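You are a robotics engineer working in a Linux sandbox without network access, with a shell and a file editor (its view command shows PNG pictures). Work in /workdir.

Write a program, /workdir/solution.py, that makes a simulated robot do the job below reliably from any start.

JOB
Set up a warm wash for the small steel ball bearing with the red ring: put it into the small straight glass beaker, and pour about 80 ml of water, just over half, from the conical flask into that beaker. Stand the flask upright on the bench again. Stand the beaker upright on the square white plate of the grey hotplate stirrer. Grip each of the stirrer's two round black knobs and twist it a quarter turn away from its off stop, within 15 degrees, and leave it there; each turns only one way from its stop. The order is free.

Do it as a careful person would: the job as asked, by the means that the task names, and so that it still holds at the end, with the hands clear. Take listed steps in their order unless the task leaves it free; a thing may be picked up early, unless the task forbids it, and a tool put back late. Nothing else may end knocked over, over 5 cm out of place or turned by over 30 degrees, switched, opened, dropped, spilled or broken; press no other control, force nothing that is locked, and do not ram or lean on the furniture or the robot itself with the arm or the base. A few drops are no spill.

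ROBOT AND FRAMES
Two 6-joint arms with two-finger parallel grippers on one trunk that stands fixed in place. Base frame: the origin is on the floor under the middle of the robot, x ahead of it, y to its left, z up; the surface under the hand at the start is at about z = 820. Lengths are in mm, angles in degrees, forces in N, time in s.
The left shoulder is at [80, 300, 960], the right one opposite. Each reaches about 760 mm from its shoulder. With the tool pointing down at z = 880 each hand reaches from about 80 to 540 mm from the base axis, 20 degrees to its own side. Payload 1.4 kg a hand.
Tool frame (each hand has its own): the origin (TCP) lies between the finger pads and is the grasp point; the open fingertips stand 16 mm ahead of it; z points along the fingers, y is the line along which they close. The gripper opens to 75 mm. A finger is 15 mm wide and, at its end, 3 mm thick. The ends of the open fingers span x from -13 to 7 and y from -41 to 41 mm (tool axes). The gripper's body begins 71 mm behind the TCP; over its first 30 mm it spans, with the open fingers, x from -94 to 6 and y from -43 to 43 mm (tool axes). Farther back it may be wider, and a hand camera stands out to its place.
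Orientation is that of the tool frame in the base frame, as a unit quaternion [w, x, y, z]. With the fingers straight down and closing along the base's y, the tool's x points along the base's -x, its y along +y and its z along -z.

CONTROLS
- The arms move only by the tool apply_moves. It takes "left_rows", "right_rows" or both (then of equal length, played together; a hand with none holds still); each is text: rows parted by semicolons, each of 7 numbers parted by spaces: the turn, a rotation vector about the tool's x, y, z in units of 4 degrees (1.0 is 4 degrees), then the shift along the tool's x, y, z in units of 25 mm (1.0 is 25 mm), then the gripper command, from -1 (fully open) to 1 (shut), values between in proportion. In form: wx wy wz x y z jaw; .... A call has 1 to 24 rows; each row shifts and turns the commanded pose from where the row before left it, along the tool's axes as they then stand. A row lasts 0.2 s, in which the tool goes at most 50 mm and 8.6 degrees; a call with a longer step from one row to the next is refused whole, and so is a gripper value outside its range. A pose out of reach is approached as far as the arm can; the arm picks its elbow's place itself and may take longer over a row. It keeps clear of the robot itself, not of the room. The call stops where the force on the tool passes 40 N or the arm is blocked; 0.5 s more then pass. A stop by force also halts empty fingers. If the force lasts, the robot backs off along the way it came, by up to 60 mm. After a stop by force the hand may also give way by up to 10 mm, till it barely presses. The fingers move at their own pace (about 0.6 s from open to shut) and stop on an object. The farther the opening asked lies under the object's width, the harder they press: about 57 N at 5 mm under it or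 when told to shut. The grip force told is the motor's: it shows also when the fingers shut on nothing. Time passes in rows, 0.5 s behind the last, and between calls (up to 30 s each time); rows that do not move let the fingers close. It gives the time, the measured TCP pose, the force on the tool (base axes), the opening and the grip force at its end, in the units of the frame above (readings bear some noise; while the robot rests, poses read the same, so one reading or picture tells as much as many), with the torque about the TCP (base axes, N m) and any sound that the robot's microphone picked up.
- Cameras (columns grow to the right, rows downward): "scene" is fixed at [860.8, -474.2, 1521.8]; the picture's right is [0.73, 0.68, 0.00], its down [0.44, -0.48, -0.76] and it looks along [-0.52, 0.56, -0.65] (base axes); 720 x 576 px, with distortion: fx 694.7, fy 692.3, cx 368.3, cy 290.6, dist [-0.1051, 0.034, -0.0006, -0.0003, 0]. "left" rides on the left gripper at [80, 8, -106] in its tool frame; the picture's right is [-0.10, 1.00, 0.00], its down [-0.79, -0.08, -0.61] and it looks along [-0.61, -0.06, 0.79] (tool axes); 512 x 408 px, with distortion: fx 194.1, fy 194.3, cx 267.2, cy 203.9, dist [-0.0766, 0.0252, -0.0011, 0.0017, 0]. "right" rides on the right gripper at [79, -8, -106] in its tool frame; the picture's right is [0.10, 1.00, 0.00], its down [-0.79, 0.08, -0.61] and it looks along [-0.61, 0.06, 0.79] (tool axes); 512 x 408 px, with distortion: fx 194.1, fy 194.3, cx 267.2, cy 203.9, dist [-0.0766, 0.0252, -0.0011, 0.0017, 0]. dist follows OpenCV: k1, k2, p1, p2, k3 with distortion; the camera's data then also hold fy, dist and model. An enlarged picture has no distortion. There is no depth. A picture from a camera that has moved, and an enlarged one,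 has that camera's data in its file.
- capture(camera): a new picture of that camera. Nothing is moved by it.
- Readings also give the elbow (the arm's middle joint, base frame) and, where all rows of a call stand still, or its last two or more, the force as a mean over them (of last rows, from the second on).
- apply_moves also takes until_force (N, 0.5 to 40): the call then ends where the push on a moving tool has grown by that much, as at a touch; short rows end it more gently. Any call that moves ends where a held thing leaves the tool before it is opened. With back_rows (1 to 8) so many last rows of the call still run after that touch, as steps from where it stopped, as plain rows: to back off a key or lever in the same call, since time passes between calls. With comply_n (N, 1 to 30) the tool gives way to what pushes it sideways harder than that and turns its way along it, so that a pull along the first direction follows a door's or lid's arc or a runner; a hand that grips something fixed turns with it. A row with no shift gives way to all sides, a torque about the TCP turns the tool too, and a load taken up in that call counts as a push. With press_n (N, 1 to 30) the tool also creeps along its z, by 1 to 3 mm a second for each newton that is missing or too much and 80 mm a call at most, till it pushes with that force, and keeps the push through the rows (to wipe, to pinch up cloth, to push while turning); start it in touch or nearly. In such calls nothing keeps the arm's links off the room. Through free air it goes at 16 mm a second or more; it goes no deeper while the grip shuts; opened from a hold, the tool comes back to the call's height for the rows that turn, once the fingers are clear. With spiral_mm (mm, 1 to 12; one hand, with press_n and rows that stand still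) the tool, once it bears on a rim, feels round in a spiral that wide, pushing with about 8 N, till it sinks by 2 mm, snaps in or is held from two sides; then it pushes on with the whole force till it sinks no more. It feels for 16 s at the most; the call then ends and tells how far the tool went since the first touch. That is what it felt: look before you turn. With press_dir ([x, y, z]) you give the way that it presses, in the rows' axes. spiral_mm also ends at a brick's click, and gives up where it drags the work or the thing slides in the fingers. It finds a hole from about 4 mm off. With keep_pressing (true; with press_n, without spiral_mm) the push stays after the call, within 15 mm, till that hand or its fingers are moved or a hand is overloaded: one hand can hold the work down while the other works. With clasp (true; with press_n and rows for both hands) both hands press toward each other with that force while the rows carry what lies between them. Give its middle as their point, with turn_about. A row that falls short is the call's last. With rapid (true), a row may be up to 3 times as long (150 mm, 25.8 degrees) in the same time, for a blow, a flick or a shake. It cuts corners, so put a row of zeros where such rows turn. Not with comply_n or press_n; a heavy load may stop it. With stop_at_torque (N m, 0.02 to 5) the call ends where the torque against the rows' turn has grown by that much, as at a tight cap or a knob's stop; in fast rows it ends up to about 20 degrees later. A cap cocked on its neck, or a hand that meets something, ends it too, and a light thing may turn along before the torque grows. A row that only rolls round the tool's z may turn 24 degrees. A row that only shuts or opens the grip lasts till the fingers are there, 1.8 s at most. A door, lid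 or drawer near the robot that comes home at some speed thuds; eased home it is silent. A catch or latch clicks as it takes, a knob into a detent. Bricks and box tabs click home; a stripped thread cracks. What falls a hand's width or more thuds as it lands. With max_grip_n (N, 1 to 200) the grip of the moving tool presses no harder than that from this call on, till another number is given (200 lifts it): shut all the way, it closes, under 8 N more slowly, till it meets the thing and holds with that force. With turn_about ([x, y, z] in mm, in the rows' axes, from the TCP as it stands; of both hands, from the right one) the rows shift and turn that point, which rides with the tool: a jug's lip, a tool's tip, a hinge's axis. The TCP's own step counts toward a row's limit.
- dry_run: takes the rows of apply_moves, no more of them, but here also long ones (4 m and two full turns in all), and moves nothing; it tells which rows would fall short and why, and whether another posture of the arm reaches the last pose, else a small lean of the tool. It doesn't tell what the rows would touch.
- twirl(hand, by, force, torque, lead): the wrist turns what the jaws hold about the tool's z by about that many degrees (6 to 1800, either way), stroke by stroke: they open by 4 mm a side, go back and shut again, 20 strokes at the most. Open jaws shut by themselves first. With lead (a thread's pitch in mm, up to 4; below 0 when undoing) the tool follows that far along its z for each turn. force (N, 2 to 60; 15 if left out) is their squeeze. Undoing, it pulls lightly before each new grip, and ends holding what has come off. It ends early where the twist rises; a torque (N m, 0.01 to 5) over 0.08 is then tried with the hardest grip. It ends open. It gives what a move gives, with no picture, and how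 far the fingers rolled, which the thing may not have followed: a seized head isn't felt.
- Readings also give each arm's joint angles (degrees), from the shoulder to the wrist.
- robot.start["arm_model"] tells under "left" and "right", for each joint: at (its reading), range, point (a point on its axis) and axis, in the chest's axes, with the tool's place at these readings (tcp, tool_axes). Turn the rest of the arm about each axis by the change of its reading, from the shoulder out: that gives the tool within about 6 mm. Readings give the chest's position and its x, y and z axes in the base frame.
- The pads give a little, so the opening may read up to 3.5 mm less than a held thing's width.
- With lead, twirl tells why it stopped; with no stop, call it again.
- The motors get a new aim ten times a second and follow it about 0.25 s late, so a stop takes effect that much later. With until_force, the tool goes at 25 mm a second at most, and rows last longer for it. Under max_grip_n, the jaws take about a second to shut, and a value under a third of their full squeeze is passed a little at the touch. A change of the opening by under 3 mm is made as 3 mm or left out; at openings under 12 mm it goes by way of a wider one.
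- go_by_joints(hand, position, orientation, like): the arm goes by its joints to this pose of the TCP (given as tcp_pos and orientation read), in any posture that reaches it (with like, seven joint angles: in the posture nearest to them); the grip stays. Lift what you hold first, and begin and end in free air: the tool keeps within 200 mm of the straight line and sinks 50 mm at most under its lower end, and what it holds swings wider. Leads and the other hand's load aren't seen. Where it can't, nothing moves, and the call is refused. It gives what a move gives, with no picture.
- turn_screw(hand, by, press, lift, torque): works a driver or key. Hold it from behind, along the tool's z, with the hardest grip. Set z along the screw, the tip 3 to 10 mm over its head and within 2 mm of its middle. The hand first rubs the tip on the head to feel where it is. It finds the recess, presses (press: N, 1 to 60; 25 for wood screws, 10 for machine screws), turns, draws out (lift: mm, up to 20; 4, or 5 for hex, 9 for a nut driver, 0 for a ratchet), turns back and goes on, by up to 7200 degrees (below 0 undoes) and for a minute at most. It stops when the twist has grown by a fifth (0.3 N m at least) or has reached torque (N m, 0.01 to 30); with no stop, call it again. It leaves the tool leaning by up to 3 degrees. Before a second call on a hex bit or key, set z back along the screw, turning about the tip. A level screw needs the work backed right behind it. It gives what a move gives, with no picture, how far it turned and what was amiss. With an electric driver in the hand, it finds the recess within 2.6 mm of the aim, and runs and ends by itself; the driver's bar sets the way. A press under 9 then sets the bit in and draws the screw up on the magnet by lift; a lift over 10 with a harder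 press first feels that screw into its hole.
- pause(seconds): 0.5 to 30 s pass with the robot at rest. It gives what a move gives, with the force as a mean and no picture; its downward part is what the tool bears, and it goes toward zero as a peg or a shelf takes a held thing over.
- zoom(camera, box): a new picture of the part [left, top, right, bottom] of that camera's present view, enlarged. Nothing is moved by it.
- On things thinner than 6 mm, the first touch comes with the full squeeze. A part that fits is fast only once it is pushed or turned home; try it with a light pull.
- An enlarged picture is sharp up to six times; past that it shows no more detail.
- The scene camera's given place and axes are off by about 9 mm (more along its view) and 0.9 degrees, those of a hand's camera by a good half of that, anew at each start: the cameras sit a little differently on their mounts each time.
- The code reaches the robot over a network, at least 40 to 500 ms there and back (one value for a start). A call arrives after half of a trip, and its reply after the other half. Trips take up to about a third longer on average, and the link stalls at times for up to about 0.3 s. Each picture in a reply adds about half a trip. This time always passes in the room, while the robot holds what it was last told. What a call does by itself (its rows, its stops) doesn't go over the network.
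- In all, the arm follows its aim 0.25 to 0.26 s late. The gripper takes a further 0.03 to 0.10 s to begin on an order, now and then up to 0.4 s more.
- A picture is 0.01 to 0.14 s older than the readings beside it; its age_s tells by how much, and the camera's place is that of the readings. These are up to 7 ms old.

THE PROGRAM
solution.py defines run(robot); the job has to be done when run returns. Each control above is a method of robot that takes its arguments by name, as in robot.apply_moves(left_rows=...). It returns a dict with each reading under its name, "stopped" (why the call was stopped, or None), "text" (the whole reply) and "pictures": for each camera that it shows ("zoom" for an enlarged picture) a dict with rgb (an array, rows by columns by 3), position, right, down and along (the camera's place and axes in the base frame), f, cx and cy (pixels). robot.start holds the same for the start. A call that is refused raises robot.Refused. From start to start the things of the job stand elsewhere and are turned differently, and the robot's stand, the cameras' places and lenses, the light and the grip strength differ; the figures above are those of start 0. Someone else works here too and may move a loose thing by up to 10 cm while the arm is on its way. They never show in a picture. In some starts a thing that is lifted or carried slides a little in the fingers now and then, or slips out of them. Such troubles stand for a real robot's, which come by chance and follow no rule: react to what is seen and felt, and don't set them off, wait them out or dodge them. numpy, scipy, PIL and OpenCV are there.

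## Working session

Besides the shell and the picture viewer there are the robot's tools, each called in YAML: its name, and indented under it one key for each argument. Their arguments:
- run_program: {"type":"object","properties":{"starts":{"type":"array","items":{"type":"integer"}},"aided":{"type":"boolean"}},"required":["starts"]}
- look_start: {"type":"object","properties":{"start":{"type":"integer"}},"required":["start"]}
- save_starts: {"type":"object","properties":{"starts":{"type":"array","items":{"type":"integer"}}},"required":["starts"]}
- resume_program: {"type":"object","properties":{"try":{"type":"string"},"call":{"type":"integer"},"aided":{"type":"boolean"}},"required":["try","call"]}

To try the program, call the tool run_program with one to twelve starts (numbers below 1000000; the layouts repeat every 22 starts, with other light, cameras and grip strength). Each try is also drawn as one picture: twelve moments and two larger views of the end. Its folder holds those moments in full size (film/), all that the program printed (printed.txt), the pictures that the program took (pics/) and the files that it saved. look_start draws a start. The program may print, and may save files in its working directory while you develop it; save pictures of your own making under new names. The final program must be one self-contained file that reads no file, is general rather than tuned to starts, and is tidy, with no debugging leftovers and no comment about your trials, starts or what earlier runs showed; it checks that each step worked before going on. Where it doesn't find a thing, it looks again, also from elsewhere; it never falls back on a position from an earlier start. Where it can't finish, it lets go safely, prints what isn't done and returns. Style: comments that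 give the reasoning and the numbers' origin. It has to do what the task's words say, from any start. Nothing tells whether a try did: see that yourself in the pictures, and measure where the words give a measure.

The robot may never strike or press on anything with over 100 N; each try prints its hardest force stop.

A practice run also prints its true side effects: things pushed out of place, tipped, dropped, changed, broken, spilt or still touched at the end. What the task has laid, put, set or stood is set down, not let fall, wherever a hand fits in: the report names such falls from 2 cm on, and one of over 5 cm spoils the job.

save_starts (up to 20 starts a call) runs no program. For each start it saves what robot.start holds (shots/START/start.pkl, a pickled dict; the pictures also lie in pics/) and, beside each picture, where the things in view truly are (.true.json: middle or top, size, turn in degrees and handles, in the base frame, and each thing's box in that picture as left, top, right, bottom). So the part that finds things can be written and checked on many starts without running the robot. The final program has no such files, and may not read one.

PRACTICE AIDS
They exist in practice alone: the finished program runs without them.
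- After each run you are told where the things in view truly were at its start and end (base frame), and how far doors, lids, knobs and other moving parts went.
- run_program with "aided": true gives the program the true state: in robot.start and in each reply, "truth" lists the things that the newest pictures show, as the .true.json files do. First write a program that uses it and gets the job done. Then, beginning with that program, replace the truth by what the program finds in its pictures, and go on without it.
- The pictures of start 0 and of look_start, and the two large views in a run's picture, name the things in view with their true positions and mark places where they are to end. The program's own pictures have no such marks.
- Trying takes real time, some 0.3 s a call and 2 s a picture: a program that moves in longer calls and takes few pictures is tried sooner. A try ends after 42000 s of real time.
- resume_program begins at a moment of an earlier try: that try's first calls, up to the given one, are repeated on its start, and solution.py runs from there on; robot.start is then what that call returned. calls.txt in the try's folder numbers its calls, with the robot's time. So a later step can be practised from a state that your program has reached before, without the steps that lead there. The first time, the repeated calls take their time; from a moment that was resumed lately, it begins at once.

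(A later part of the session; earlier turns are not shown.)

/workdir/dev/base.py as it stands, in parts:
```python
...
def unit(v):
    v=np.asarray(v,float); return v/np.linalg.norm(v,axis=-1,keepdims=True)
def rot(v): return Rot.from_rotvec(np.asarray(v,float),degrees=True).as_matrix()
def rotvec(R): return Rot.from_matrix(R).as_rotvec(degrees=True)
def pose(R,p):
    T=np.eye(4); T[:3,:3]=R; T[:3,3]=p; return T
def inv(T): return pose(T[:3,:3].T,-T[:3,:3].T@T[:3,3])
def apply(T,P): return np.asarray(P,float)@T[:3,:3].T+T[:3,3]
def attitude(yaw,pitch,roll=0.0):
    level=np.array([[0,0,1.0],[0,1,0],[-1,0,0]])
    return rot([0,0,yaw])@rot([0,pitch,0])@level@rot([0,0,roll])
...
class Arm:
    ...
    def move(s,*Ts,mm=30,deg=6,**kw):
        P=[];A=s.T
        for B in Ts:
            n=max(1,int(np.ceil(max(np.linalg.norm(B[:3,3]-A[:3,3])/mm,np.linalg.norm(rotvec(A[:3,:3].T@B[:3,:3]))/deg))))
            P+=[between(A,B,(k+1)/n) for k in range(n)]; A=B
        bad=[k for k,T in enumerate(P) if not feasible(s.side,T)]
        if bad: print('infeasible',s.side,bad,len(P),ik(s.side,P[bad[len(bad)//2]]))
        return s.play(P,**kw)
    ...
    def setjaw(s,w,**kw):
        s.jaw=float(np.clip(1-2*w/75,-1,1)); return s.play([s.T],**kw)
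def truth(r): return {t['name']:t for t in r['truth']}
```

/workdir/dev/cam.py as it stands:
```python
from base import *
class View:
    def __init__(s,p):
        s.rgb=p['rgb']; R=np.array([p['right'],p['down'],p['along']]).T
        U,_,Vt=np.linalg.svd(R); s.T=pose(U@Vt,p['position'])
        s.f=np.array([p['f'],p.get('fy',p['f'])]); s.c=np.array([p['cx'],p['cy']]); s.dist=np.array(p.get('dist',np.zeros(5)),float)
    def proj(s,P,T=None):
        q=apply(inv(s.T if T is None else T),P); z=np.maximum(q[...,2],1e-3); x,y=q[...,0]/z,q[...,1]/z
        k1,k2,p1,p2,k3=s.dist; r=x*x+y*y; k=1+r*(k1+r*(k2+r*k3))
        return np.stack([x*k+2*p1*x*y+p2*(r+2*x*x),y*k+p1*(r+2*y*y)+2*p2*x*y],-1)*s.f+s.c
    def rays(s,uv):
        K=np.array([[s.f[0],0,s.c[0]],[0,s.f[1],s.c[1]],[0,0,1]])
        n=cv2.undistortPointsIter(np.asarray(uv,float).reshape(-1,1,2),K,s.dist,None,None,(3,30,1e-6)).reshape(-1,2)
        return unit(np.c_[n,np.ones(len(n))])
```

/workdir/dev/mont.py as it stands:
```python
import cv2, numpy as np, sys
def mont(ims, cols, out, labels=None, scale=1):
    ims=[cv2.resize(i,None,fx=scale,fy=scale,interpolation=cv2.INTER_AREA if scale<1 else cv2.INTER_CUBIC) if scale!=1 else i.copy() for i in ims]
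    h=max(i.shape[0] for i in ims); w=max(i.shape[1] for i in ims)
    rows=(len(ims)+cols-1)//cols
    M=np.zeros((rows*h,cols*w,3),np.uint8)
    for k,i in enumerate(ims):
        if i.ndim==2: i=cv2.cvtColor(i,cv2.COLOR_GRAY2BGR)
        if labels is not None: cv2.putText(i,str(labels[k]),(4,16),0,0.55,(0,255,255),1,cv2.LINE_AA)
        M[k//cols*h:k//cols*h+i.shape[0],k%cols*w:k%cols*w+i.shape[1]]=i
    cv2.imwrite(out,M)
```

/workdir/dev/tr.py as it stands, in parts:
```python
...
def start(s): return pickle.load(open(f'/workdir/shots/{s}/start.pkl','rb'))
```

View /workdir/dev/out/a.png

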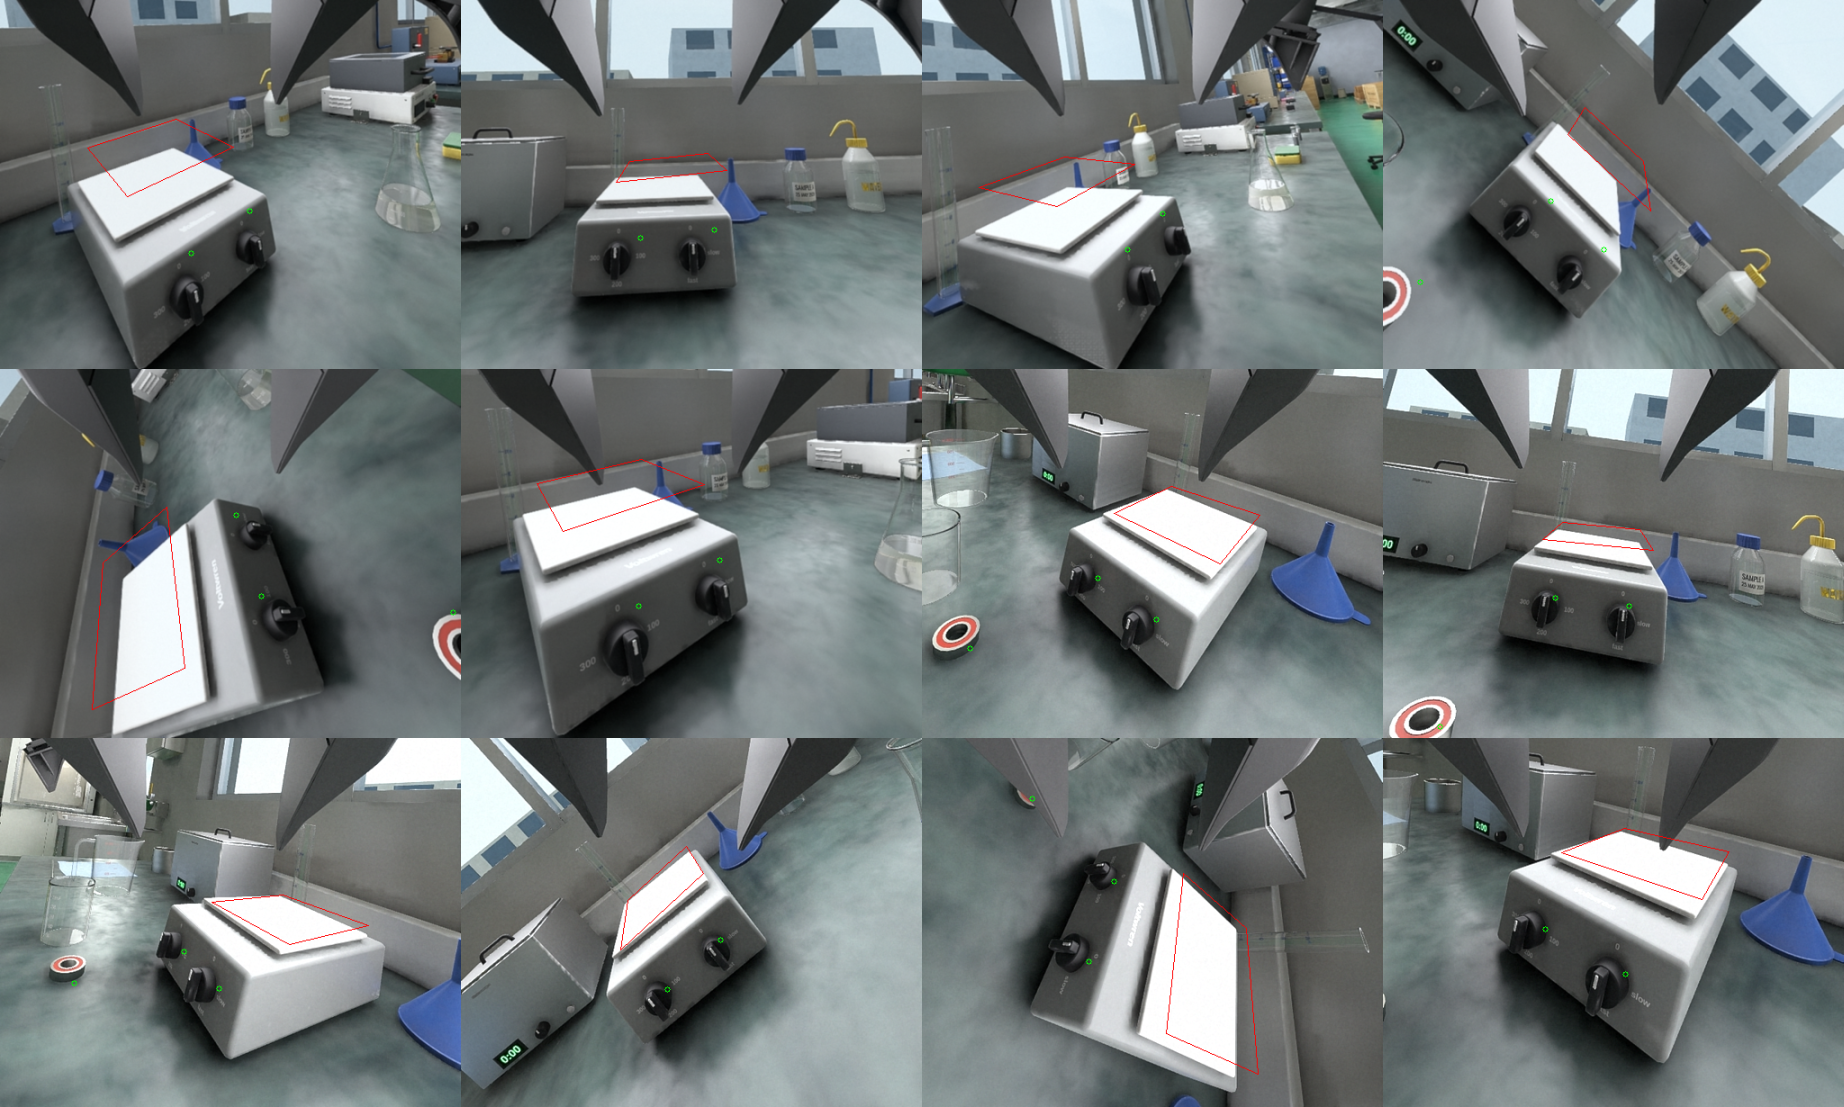

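```bash
cd /workdir/dev; cat > sfm.py <<'E'
from cam import *
from scipy.optimize import least_squares
from scipy.sparse import lil_matrix, coo_matrix
import scipy.sparse as sp, scipy.sparse.linalg as spl
import itertools,sys
sift=cv2.SIFT_create(contrastThreshold=0.015)
def feats(p,full=None):
    v=View(p); g=cv2.cvtColor(v.rgb,cv2.COLOR_RGB2GRAY); g=cv2.createCLAHE(2.0,(4,4)).apply(g)
    k,d=sift.detectAndCompute(g,None); uv=np.array([x.pt for x in k])-0.25+OFF
    r=v.rays(uv); n=r[:,:2]/r[:,2:]
    keep=np.ones(len(r),bool)
    if v.rgb.shape[1]<600: keep=~((n[:,1]>-0.2)&(abs(n[:,0])<0.42+np.minimum(0.6,(n[:,1]+0.2))))
    d=np.sqrt(d/d.sum(1,keepdims=True))
    return r[keep],d[keep]
OFF=0.0
def match(a,b,ratio=0.8):
    m=cv2.BFMatcher().knnMatch(a,b,k=2)
    return np.array([(x.queryIdx,x.trainIdx) for x,y in m if x.distance<ratio*y.distance]).reshape(-1,2)
def tri(Ts,rs):
    A=np.zeros((3,3));b=np.zeros(3)
    for T,r in zip(Ts,rs):
        d=T[:3,:3]@r; M=np.eye(3)-np.outer(d,d); A+=M; b+=M@T[:3,3]
    return np.linalg.lstsq(A,b,rcond=None)[0]
def ba(Ts,T0,X,obs,iters=15,sig=0.002,fixed=None):
    ci=np.array([o[0] for o in obs]);pi=np.array([o[1] for o in obs]);r=np.array([o[2] for o in obs]); n=len(Ts);N=len(obs)
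    Ts=np.array(Ts)
    for it in range(iters):
        R=Ts[ci,:3,:3]; d=X[pi]-Ts[ci,:3,3]; L=np.linalg.norm(d,axis=1); u=d/L[:,None]; w=np.einsum('nij,nj->ni',R,r)
        e=u-w; en=np.linalg.norm(e,axis=1); s=max(sig,np.median(en)*1.5); wt=1/np.sqrt(1+(en/s)**2)/s
        JX=(np.eye(3)-u[:,:,None]*u[:,None,:])/L[:,None,None]
        JR=np.cross(np.eye(3)[None],w[:,None,:])  # skew(w)
        J=np.concatenate([JR,-JX,JX],2)*wt[:,None,None]
        cols=np.concatenate([ci[:,None]*6+np.arange(6),n*6+pi[:,None]*3+np.arange(3)],1)
        A=coo_matrix((J.ravel(),(np.repeat(np.arange(N*3),9),np.repeat(cols[:,None,:],3,1).ravel())),shape=(N*3,n*6+len(X)*3)).tocsr()
        g=A.T@(e*wt[:,None]).ravel(); D=np.full(A.shape[1],1e-6)
        for i in range(n):
            D[i*6:i*6+3]=1/0.1**2; g[i*6:i*6+3]+=np.radians(rotvec(Ts[i,:3,:3]@T0[i][:3,:3].T))/0.1**2
            D[i*6+3:i*6+6]=1/10**2; g[i*6+3:i*6+6]+=(Ts[i,:3,3]-T0[i][:3,3])/100
        H=A.T@A; dx=-spl.spsolve((H+sp.diags(D+1e-5*H.diagonal())).tocsc(),g)
        for i in range(n): Ts[i]=pose(rot(np.degrees(dx[i*6:i*6+3]))@Ts[i,:3,:3],Ts[i,:3,3]+dx[i*6+3:i*6+6])
        X=X+dx[n*6:].reshape(-1,3)
    return Ts,X,en
if __name__=='__main__':
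    log,T,_=pickle.load(open('../runs/004_start8/log.pkl','rb')); log=log[1:]
    F=[]
    for l in log:
        a=feats(l['zoom']); b=feats(l['pic']); uv=View(l['pic']).proj(b[0],np.eye(4)); k=~((uv[:,0]>104)&(uv[:,0]<408)&(uv[:,1]<248))
        F.append((np.r_[a[0],b[0][k]],np.r_[a[1],b[1][k]]))
    T0=[View(l['pic']).T for l in log]; Ts=np.array(T0)
    M={(i,j):match(F[i][1],F[j][1]) for i,j in itertools.combinations(range(len(log)),2)}
    for rnd in range(2):
        par={}
        def find(x):
            while par.setdefault(x,x)!=x: x=par[x]
            return x
        for (i,j),m in M.items():
            if len(m)<20: continue
            a=F[i][0][m[:,0]];b=F[j][0][m[:,1]]
            if rnd==0:
                E,k=cv2.findEssentialMat(a[:,:2]/a[:,2:],b[:,:2]/b[:,2:],np.eye(3),cv2.RANSAC,0.999,0.003); k=k.ravel()>0
                if k.sum()<25: continue
            else:
                t=unit(Ts[j][:3,3]-Ts[i][:3,3]); k=abs(np.sum(unit(np.cross(t,a@Ts[i][:3,:3].T))*(b@Ts[j][:3,:3].T),1))<0.004
            for x,y in m[k]: par[find((i,x))]=find((j,y))
        tr={}
        for x in list(par): tr.setdefault(find(x),[]).append(x)
        tr=[t for t in tr.values() if len(t)>=3 and len({a for a,b in t})==len(t)]
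        X=[]
        for t in tr:
            x=tri([Ts[i] for i,k in t],[F[i][0][k] for i,k in t]); i,k=t[0]; d=Ts[i][:3,:3]@F[i][0][k]
            if (x-Ts[i][:3,3])@d<150: x=Ts[i][:3,3]+d*800
            X.append(x)
        obs=[(i,p,F[i][0][k]) for p,t in enumerate(tr) for i,k in t]
        Ts,X,en=ba(Ts,T0,np.array(X),obs,40); print(len(tr),len(obs),np.median(en),np.bincount([o[0] for o in obs]))
    pickle.dump((Ts,X,tr,F,en),open('sfm.pkl','wb'))
    for l,A,B in zip(log,Ts,T0):
        C=inv(l['T'])@B; Tt=A@inv(C)
        print(l['side'],np.array(l['q'])[[0,1,3,4,5,6]].round(),'tcp',(Tt[:3,3]-l['T'][:3,3]).round(1),'rotW',rotvec(Tt[:3,:3]@l['T'][:3,:3].T).round(1),'rotT',rotvec(l['T'][:3,:3].T@Tt[:3,:3]).round(1))
E
time python3 sfm.py
```

```text
270 981 0.0007875219298861747 [ 51  80 175  25  52  55   0   0  53 147   8  47 144   0   0   9   0   0
  11 124]
344 1297 0.0008527500442839188 [ 75 112 191  48  64  92   0   2  84 168  23  58 163   1   1  31   4   3
  30 147]
left [35. 25. 57. 57. 90.  0.] tcp [ 0.7 -7.5  6.9] rotW [-1.7 -2.4 -1.7] rotT [ 1.1 -3.   1.3]
left [ 50.   1. 102.  26. 114.  18.] tcp [-6.8 -7.2 12.3] rotW [-2.5 -2.  -1.6] rotT [ 2.3 -2.7 -0.4]
left [ 65.  20.  83.  41. 142.  47.] tcp [-12.1 -10.    6.3] rotW [-2.9 -1.1 -1.6] rotT [ 2.9 -1.1 -1.7]
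left [ 17.   5.  97.  30.  60. -24.] tcp [ 0.9 -2.2  9.9] rotW [-0.2 -3.4 -1.6] rotT [-0.2 -2.2  3.1]
left [ 47.  -4. 112.  18. 104. -50.] tcp [-5.8 -5.1 11.9] rotW [-2.3 -1.6 -1.7] rotT [-1.2 -3.1  0. ]
left [ 33.  -8. 115.  18.  92.  62.] tcp [-3.7 -3.2 15.3] rotW [-1.4 -3.4 -1.4] rotT [ 3.6 -1.1  1.2]
left [ 53.  32.  66.  45. 119. -56.] tcp [-0. -0. -0.] rotW [-0. -0. -0.] rotT [-0. -0. -0.]
left [ 44.  18.  88.  34. 114. 116.] tcp [ 3.8 -5.6  0.8] rotW [-1.6 -1.3 -1.6] rotT [1.6 2.1 0.1]
left [37. 37. 56. 48. 94.  5.] tcp [-5.5 -8.7  4.6] rotW [-1.8 -2.4 -2. ] rotT [ 1.5 -3.   1.3]
left [ 72.  16.  92.  40. 150.  53.] tcp [-13.8  -9.2   6. ] rotW [-3.1 -0.7 -1.7] rotT [ 2.8 -0.6 -2.1]
right [ 18.  11.  77.  54.  79. -14.] tcp [ 9.9  2.1 -9.3] rotW [-2.4  1.   0.2] rotT [ 0.9  2.2 -1.1]
right [ 30. -18. 119.  24.  98.   6.] tcp [ 4.6  2.2 -4.9] rotW [-2.3  0.2 -0.8] rotT [ 1.8  1.  -1.3]
right [ 54.  -7. 115.  27. 134.  35.] tcp [ 4.4  4.3 -4.3] rotW [-2.5 -0.  -0.7] rotT [ 1.8 -0.  -1.8]
right [ -5.   5.  95.  45.  45. -45.] tcp [-5.7  3.4 -1.9] rotW [-0.1  1.2  2.4] rotT [-2.5  0.7 -0.6]
right [ 26. -22. 126.  21.  87. -63.] tcp [ 1.5 -3.2 -6.3] rotW [-2.6  0.5 -0.9] rotT [-0.6  2.4 -1.1]
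right [  8. -18. 122.  22.  72.  47.] tcp [ 3.1  2.7 -9.6] rotW [-2.3  0.9 -0.8] rotT [ 2.5 -0.4 -0.8]
right [ 41.   9. 100.  31. 112. -67.] tcp [-2.8 -0.3 -0.9] rotW [-0.8 -1.2  0.1] rotT [ 1.   0.6 -0.8]
right [ 28.   0. 109.  27. 102. 103.] tcp [ 4.1  3.5 -6. ] rotW [-1.1  3.4  0. ] rotT [ 3.5 -0.3 -0.4]
right [22. 20. 81. 39. 85. -6.] tcp [ 3.2 -1.  -8.7] rotW [-2.1  0.6  0.2] rotT [ 1.   1.6 -1.1]
right [ 64. -13. 123.  26. 144.  40.] tcp [ 5.5  4.9 -2.6] rotW [-2.4 -0.3 -1. ] rotT [ 1.9 -0.3 -1.7]
real	0m27.878s
user	0m30.361s
sys	0m0.398s
```

```bash
cd /workdir/dev && cat > e3.py <<'E'
def run(robot):
    L,R=Arm(robot,'left'),Arm(robot,'right'); T=truth(robot.start); P=np.array(T['plate']['top']); log=[]
    def shot(a,box,tag):
        z=robot.zoom(camera=a.side,box=box)['pictures']['zoom'] if box else robot.capture(camera=a.side)['pictures'][a.side]
        log.append(dict(side=a.side,T=a.T,q=a.q,zoom=z,tag=tag,w=a.width))
    for a in (L,R):
        for w in (75,40,0):
            a.setjaw(w); shot(a,[187,140,347,268],'fing'); shot(a,None,'fingfull')
        a.setjaw(75)
        sg=1 if a is L else -1
        a.move(pose(attitude(0,85),a.T[:3,3]+[0,0,110]),pose(attitude(0,60),[380,sg*340,1060]))
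    a=R
    K=np.array(T['stirrer plate stir dial']['pivot'])
    for yaw,pitch,d in [(0,35,45),(50,35,45)]:
        A=attitude(yaw,pitch); G=pose(A,K-d*A[:,2]+[0,0,15]); a.move(pose(A,G[:3,3]+[-40,0,80]),G); a.move(G); shot(a,None,'knob'); shot(a,[187,90,347,218],'knob')
    a.move(pose(attitude(0,60),[400,-200,1060]))
    F=np.array(T['conical flask']['centre'])
    for yaw,pitch,d,h in [(-10,35,90,60),(-10,20,60,60)]:
        A=attitude(yaw,pitch); G=pose(A,F-d*A[:,2]+[0,0,h]); a.move(G); a.move(G); shot(a,None,'flask'); shot(a,[117,20,417,260],'flask')
    a=L
    F=np.array(T['water beaker']['centre'])
    for yaw,pitch,d,h in [(-25,70,100,30),(-25,40,90,35),(-25,25,60,35)]:
        A=attitude(yaw,pitch); G=pose(A,F-d*A[:,2]+[0,0,h]); a.move(G); a.move(G); shot(a,None,'beaker'); shot(a,[117,20,417,260],'beaker')
    pickle.dump((log,T,robot.start['arm_model']),open('log.pkl','wb'))
E
cat base.py e3.py > ../solution.py
```

```text
(no output)
```

run_program:
  starts: [8]
  aided: true

```text
start 8: the program ran to its end; ended at 54 s after 51 calls; force stops 1, the hardest at 40 N; side effects: none; picture: runs/005_start8/film.png
truly, at the start (base frame, mm): bearing middle [437.0, 36.0, 826.0], turned -93.0 degrees; water beaker middle [435.0, 140.0, 867.0], turned -50.0 degrees; conical flask middle [470.0, -372.0, 892.0], turned -177.0 degrees; wet bench top top [625.0, -150.0, 820.0], turned -90.0 degrees; plate top [711.0, -65.0, 920.0], turned -90.0 degrees; stirrer plate heat dial middle [554.0, -20.0, 870.0], turned to 270.0 degrees (shut 270.0, open 0.0); stirrer plate stir dial middle [554.0, -110.0, 870.0], turned to 0.0 degrees (shut 0.0, open 180.0); measuring jug middle [535.0, 380.0, 892.0], turned 180.0 degrees; ultrasonic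 bath timer knob middle [731.0, 266.0, 852.0], turned to 0.0 degrees (shut 0.0, open 270.0); stirring rod middle [415.0, 630.0, 823.0], turned -90.0 degrees; ultrasonic bath power button middle [737.0, 205.0, 846.0], slid to -0.0 (shut 0.0, open 2.0); blue wipe middle [548.0, 648.0, 821.0], its own corners [[646.0, 773.0, 821.0], [430.0, 748.0, 821.0], [454.0, 529.0, 821.0], [670.0, 555.0, 821.0]], 100% lying open; sponge middle [445.0, -700.0, 836.0]; ultrasonic bath middle [827.0, 300.0, 910.0], turned -90.0 degrees; bath lid middle [827.0, 300.0, 1016.0], turned -90.0 degrees
truly, at the end (base frame, mm): bearing middle [437.0, 36.0, 826.0], turned -93.0 degrees; water beaker middle [435.0, 140.0, 867.0], turned -50.0 degrees; conical flask middle [470.0, -372.0, 892.0], turned -177.0 degrees; wet bench top top [625.0, -150.0, 820.0], turned -90.0 degrees; plate top [711.0, -65.0, 920.0], turned -90.0 degrees; stirrer plate heat dial middle [554.0, -20.0, 870.0], turned to 270.0 degrees (shut 270.0, open 0.0); stirrer plate stir dial middle [554.0, -110.0, 870.0], turned to 0.0 degrees (shut 0.0, open 180.0); measuring jug middle [535.0, 380.0, 892.0], turned 180.0 degrees; sponge middle [445.0, -700.0, 836.0]; ultrasonic bath power button middle [737.0, 205.0, 846.0], slid to -0.0 (shut 0.0, open 2.0); ultrasonic bath timer knob middle [731.0, 266.0, 852.0], turned to 0.0 degrees (shut 0.0, open 270.0); stirrer plate middle [695.0, -65.0, 870.0], turned -90.0 degrees
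truly, parts that move: stirrer plate heat dial turns from 270 (shut) to 0 (open) degrees: 270 at the start, 270 to 270 on the way, 270 at the end; stirrer plate stir dial turns from 0 (shut) to 180 (open) degrees: 0 at the start, 0 to 0 on the way, 0 at the end; ultrasonic bath timer knob turns from 0 (shut) to 270 (open) degrees: 0 at the start, 0 to 0 on the way, 0 at the end; ultrasonic bath power button slides from 0 (shut) to 2 (open) mm: -0 at the start, -0 to -0 on the way, -0 at the end
STOP stopped in row 12 (right hand): the force on the tool passed its limit at 40 N (the readings are from after the stop); the commanded pose is now the measured one
```

```bash
cd /workdir/dev; python3 -c "
from mont import *
import pickle
log,T,_=pickle.load(open('../runs/005_start8/log.pkl','rb'))
I=[0,2,4,5,13,15,17,19,21,23,25,24]
mont([log[i]['zoom']['rgb'][::-1,::-1,::-1] for i in I],4,'out/a.png',I)"
```

```text
(no output)
```

View /workdir/dev/out/a.png

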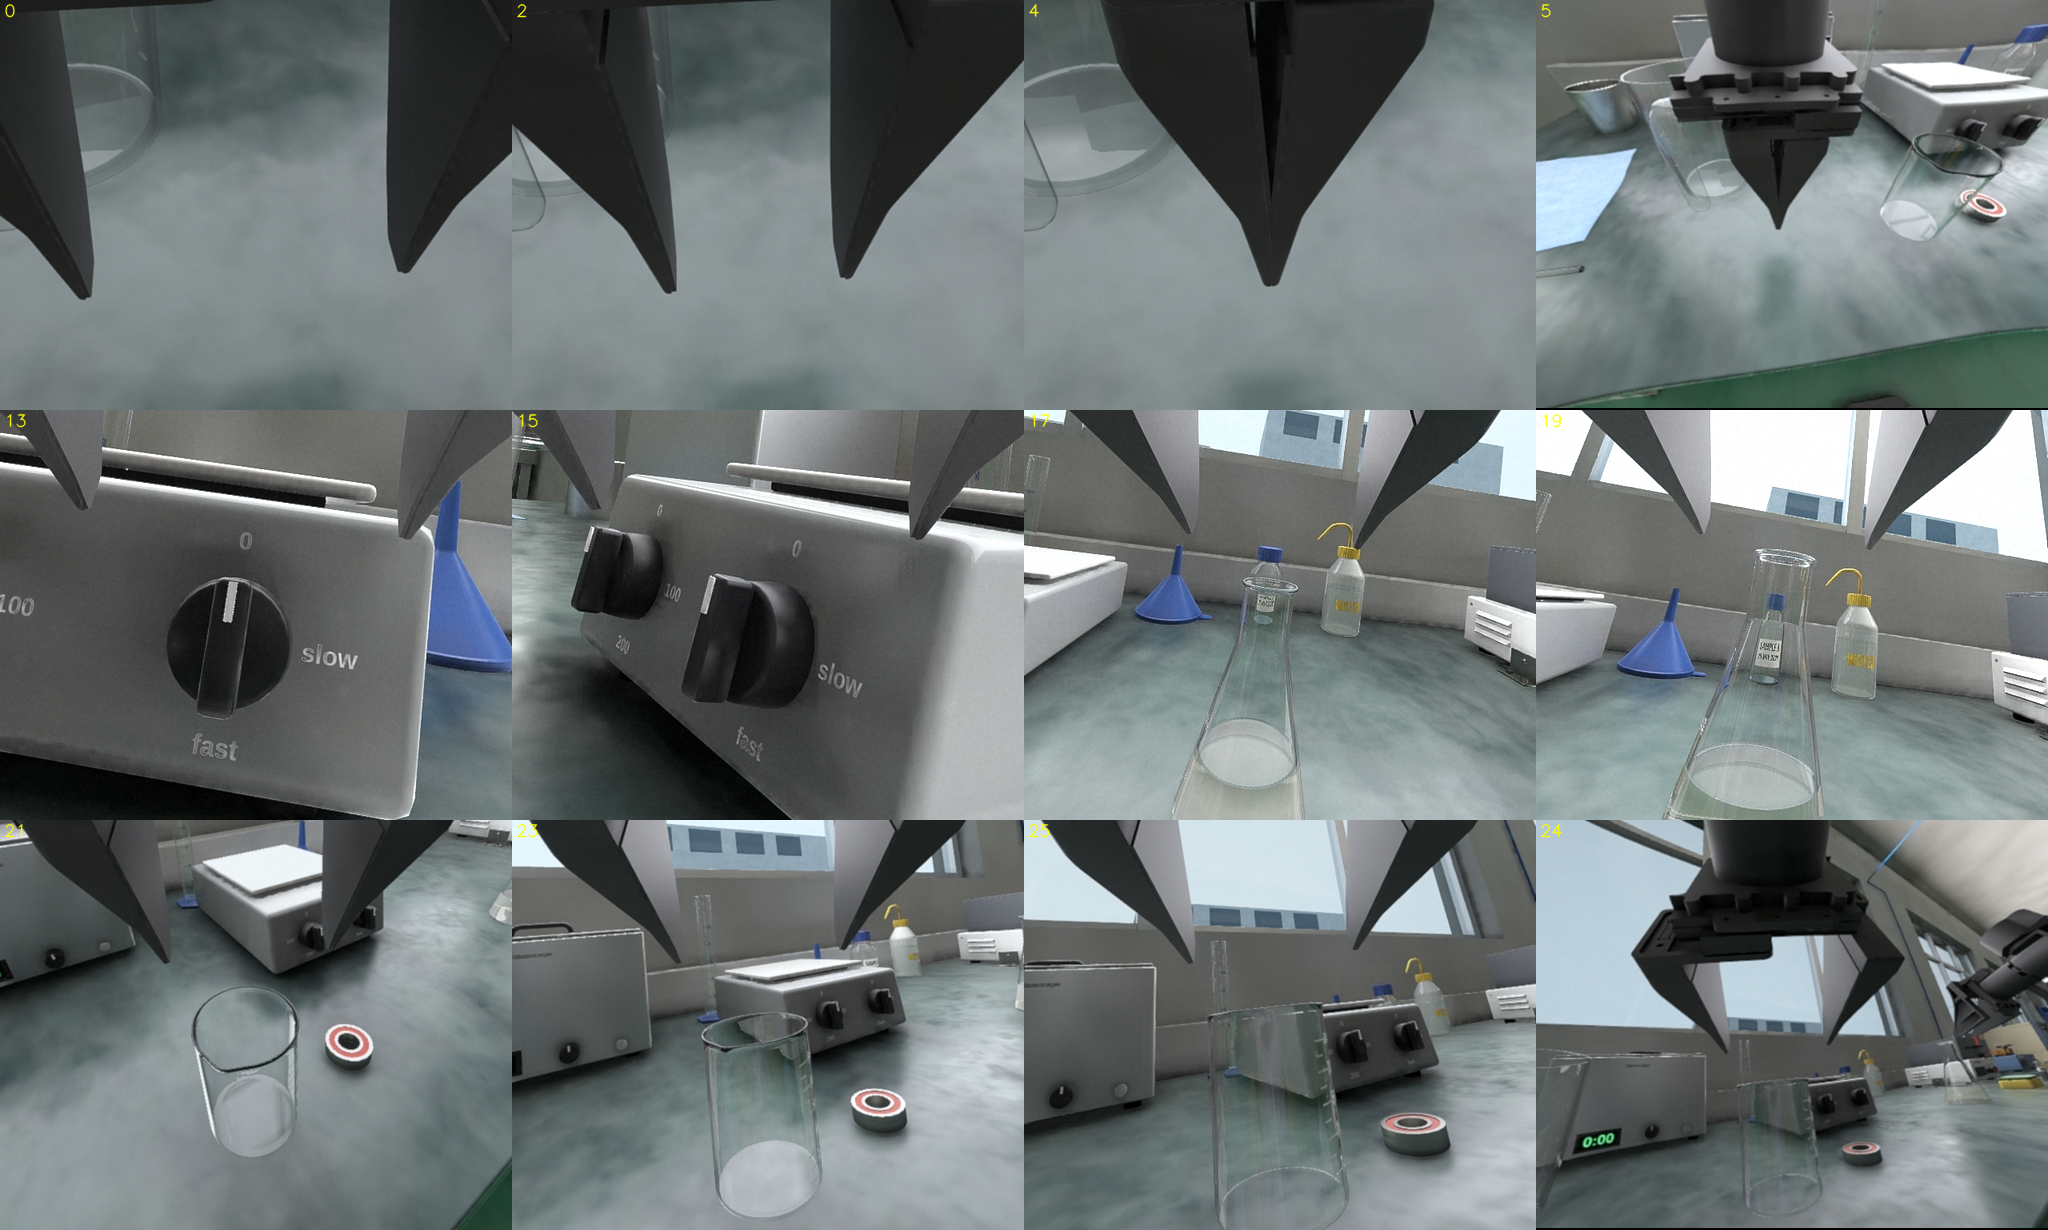

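```bash
cd /workdir/dev; sed -n 20,42p ../runs/005_start8/calls.txt | tr '\n' ';'; python3 -c "
from cam import *
log,T,_=pickle.load(open('../runs/005_start8/log.pkl','rb'))
for i,l in enumerate(log): 
    if i>11 and i%2: print(i,l['tag'],l['T'][:3,3],l['zoom']['position'],l['zoom']['f'],l['zoom']['cx'],l['zoom']['cy'],l['zoom']['rgb'].shape)
K=np.array(T['stirrer plate stir dial']['pivot']);F=np.array(T['conical flask']['centre'])
def n(A,B): return int(np.ceil(max(np.linalg.norm(B[:3,3]-A[:3,3])/30,np.linalg.norm(rotvec(A[:3,:3].T@B[:3,:3]))/6)))
S=pose(attitude(0,60),[380,-340,1060])
for yaw,pitch,d in [(0,35,45),(50,35,45)]:
    A=attitude(yaw,pitch); G=pose(A,K-d*A[:,2]+[0,0,15]); H=pose(A,G[:3,3]+[-40,0,80]); print(n(S,H),n(H,G),G[:3,3]); S=G
for l in (log[0],log[6]): print((inv(l['T'])@View(l['zoom']).T).round(3))
"
```

```text
20 16.5 s capture;21 18.1 s apply_moves;22 20.8 s apply_moves;23 24.1 s apply_moves;24 25.1 s apply_moves;25 25.4 s capture;26 25.9 s zoom;27 29.5 s apply_moves;28 30.5 s apply_moves;29 30.8 s capture;30 31.3 s zoom;31 34.3 s apply_moves;32 36.3 s apply_moves;33 37.4 s apply_moves;34 37.7 s capture;35 38.2 s zoom;36 39.9 s apply_moves;37 40.9 s apply_moves;38 41.2 s capture;39 41.7 s zoom;40 44.1 s apply_moves;41 45.2 s apply_moves;42 45.5 s capture;13 knob [ 531.2 -110.2  910.8] [ 398.1 -117.2  905.2] 600.5 257.6 364.6 (410, 512, 3)
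15 knob [ 533.  -135.4  915.5] [ 453.2 -242.3  912.7] 600.5 257.6 364.6 (410, 512, 3)
17 flask [ 396.  -358.7 1006.9] [ 263.3 -342.7 1002.3] 313.0 257.9 314.1 (410, 512, 3)
19 flask [ 415.3 -362.1  971.4] [ 288.3 -347.3  933.1] 313.0 257.9 314.1 (410, 512, 3)
21 beaker [406.9 153.8 992.4] [ 307.6  207.7 1064.2] 313.0 257.9 314.1 (410, 512, 3)
23 beaker [372.9 168.7 959.4] [254.8 231.7 965.9] 313.0 257.9 314.1 (410, 512, 3)
25 beaker [384.4 163.9 925.7] [269.3 225.6 899.3] 313.0 257.9 314.1 (410, 512, 3)
9 3 [ 528.13815801 -110.          908.81093964]
9 3 [ 541.3056647  -138.23780922  908.81093964]
[[-9.70000e-02 -7.87000e-01 -6.09000e-01  8.00050e+01]
 [ 9.95000e-01 -7.50000e-02 -6.20000e-02  7.67200e+00]
 [ 3.00000e-03 -6.12000e-01  7.91000e-01 -1.06922e+02]
 [ 0.00000e+00  0.00000e+00  0.00000e+00  1.00000e+00]]
[[ 9.80000e-02 -7.87000e-01 -6.09000e-01  7.92720e+01]
 [ 9.95000e-01  7.90000e-02  5.80000e-02 -7.00200e+00]
 [ 3.00000e-03 -6.12000e-01  7.91000e-01 -1.07319e+02]
 [ 0.00000e+00  0.00000e+00  0.00000e+00  1.00000e+00]]
```

View /workdir/runs/005_start8/film.png

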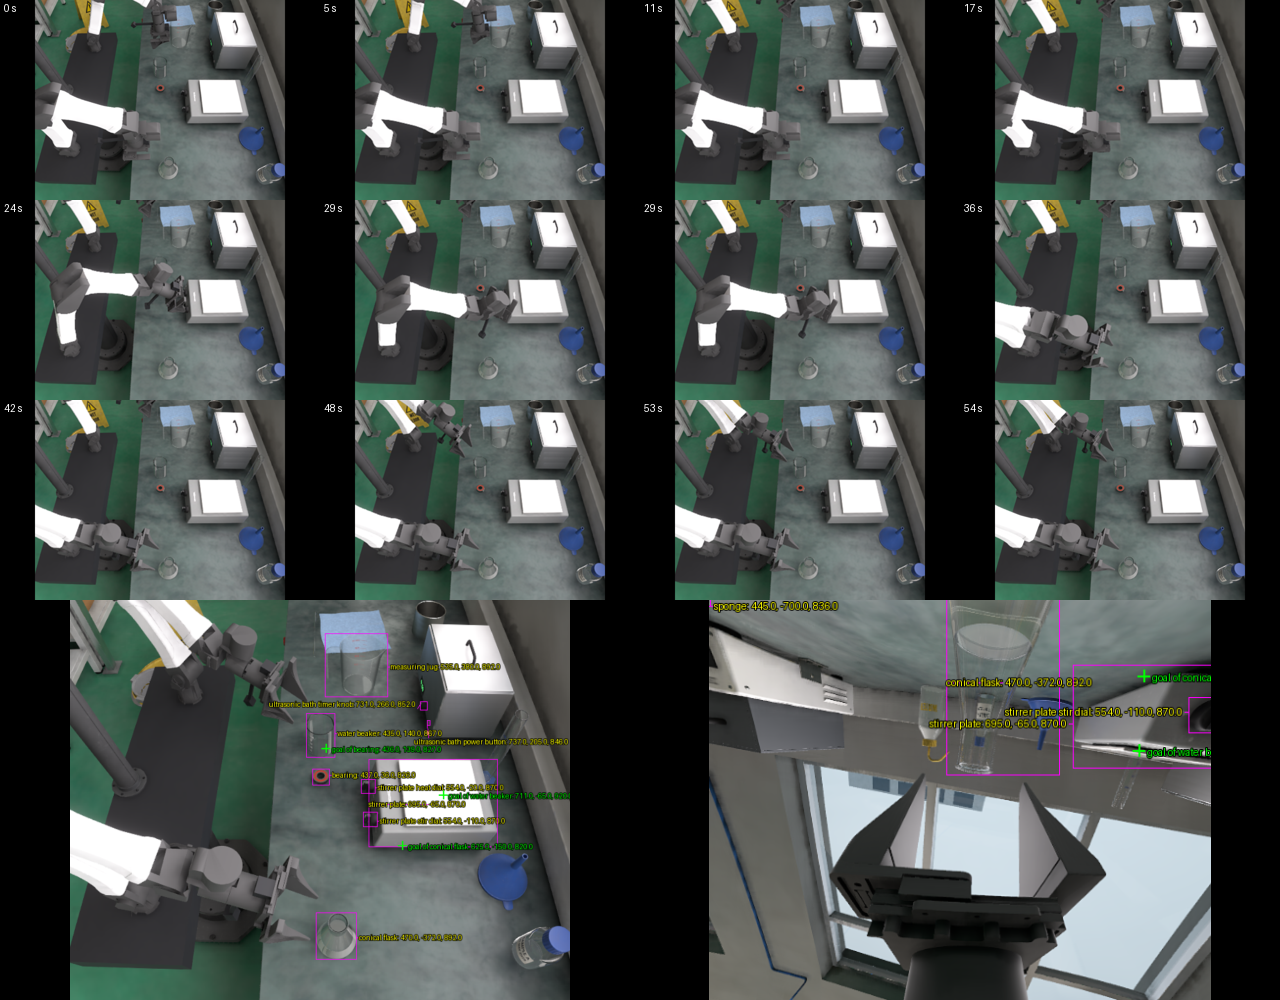

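```bash
cd /workdir/dev
python3 -c "
from cam import *
from mont import *
log,T,_=pickle.load(open('../runs/005_start8/log.pkl','rb'))
for i in (0,2,4,6,8,10):
    l=log[i]; v=View(l['zoom']); g=cv2.GaussianBlur(cv2.cvtColor(v.rgb,cv2.COLOR_RGB2GRAY),(0,0),0.8)
    g=cv2.resize(g,None,fx=4,fy=4,interpolation=cv2.INTER_CUBIC); th=(np.median(g[400:700])+np.percentile(g[600:1000],3))/2
    m=(g<th).astype(np.uint8); m[1130:]=0; m[:300]=0
    for c in cv2.findContours(m,0,1)[0]:
        if cv2.contourArea(c)>9000: print(i,l['w'],((cv2.approxPolyDP(c,4,True)[:,0]-1.5)/4).round(1).tolist())
v=View(dict(json.load(open('../runs/003_start1/pics/002_zoom.json')),rgb=None)) if 0 else None
a=cv2.imread('../runs/003_start1/pics/002_zoom.png')[60:550,240:520]; b=cv2.imread('../runs/003_start1/pics/001_zoom.png')[40:560,200:540]
mont([a,b],2,'out/a.png',scale=2)
"
```

```text
0 74.9 [[112.9, 138.1], [105.4, 136.4], [101.1, 139.1], [54.4, 204.9], [-0.4, 256.9], [-0.4, 281.9], [123.9, 281.9], [124.9, 233.6], [123.4, 175.4]]
0 74.9 [[421.9, 112.4], [420.4, 114.6], [418.1, 150.1], [425.4, 221.9], [434.6, 281.9], [511.4, 281.9], [511.4, 193.1], [483.1, 171.9], [432.6, 111.4], [428.1, 109.9]]
2 39.9 [[182.4, 132.4], [174.9, 130.9], [171.4, 133.1], [135.1, 198.6], [60.6, 281.9], [193.1, 281.9], [192.9, 234.9], [190.1, 169.9]]
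2 39.9 [[348.4, 118.4], [348.4, 160.1], [359.1, 273.4], [355.1, 278.9], [353.1, 277.9], [348.4, 281.6], [342.9, 281.9], [509.1, 281.9], [488.4, 264.9], [400.1, 182.6], [359.9, 119.1], [355.9, 116.1]]
4 0.0 [[169.4, 281.9], [372.4, 281.9], [297.1, 190.9], [272.6, 127.4], [268.1, 123.1], [260.4, 123.9], [257.1, 126.4], [233.9, 191.6]]
6 74.9 [[424.1, 149.6], [413.9, 178.9], [412.1, 188.1], [410.6, 281.9], [511.4, 281.9], [511.4, 243.9], [484.9, 218.6], [436.9, 151.1], [431.6, 147.9]]
6 74.9 [[109.9, 121.1], [102.4, 117.9], [97.9, 119.4], [48.1, 181.9], [-0.4, 220.6], [-0.4, 281.9], [95.4, 281.9], [102.9, 235.9], [111.9, 159.6]]
6 74.9 [[169.9, 74.6], [511.4, 128.9], [511.4, 74.6]]
8 39.9 [[352.6, 143.1], [344.1, 179.4], [340.9, 243.1], [340.6, 281.9], [464.6, 281.9], [403.9, 213.6], [363.9, 143.1], [359.9, 141.4]]
8 39.9 [[183.9, 127.4], [175.9, 124.9], [171.6, 128.1], [132.1, 194.6], [42.1, 281.9], [170.1, 281.9], [176.6, 235.9], [182.9, 169.1]]
8 39.9 [[170.4, 74.6], [511.4, 128.9], [511.4, 74.6]]
10 0.0 [[178.1, 281.6], [356.6, 281.9], [302.6, 205.9], [277.9, 138.1], [274.9, 134.4], [267.9, 132.9], [264.1, 133.4], [261.1, 136.6], [237.9, 203.6]]
10 0.0 [[170.4, 74.6], [511.4, 128.9], [511.4, 74.6]]
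```

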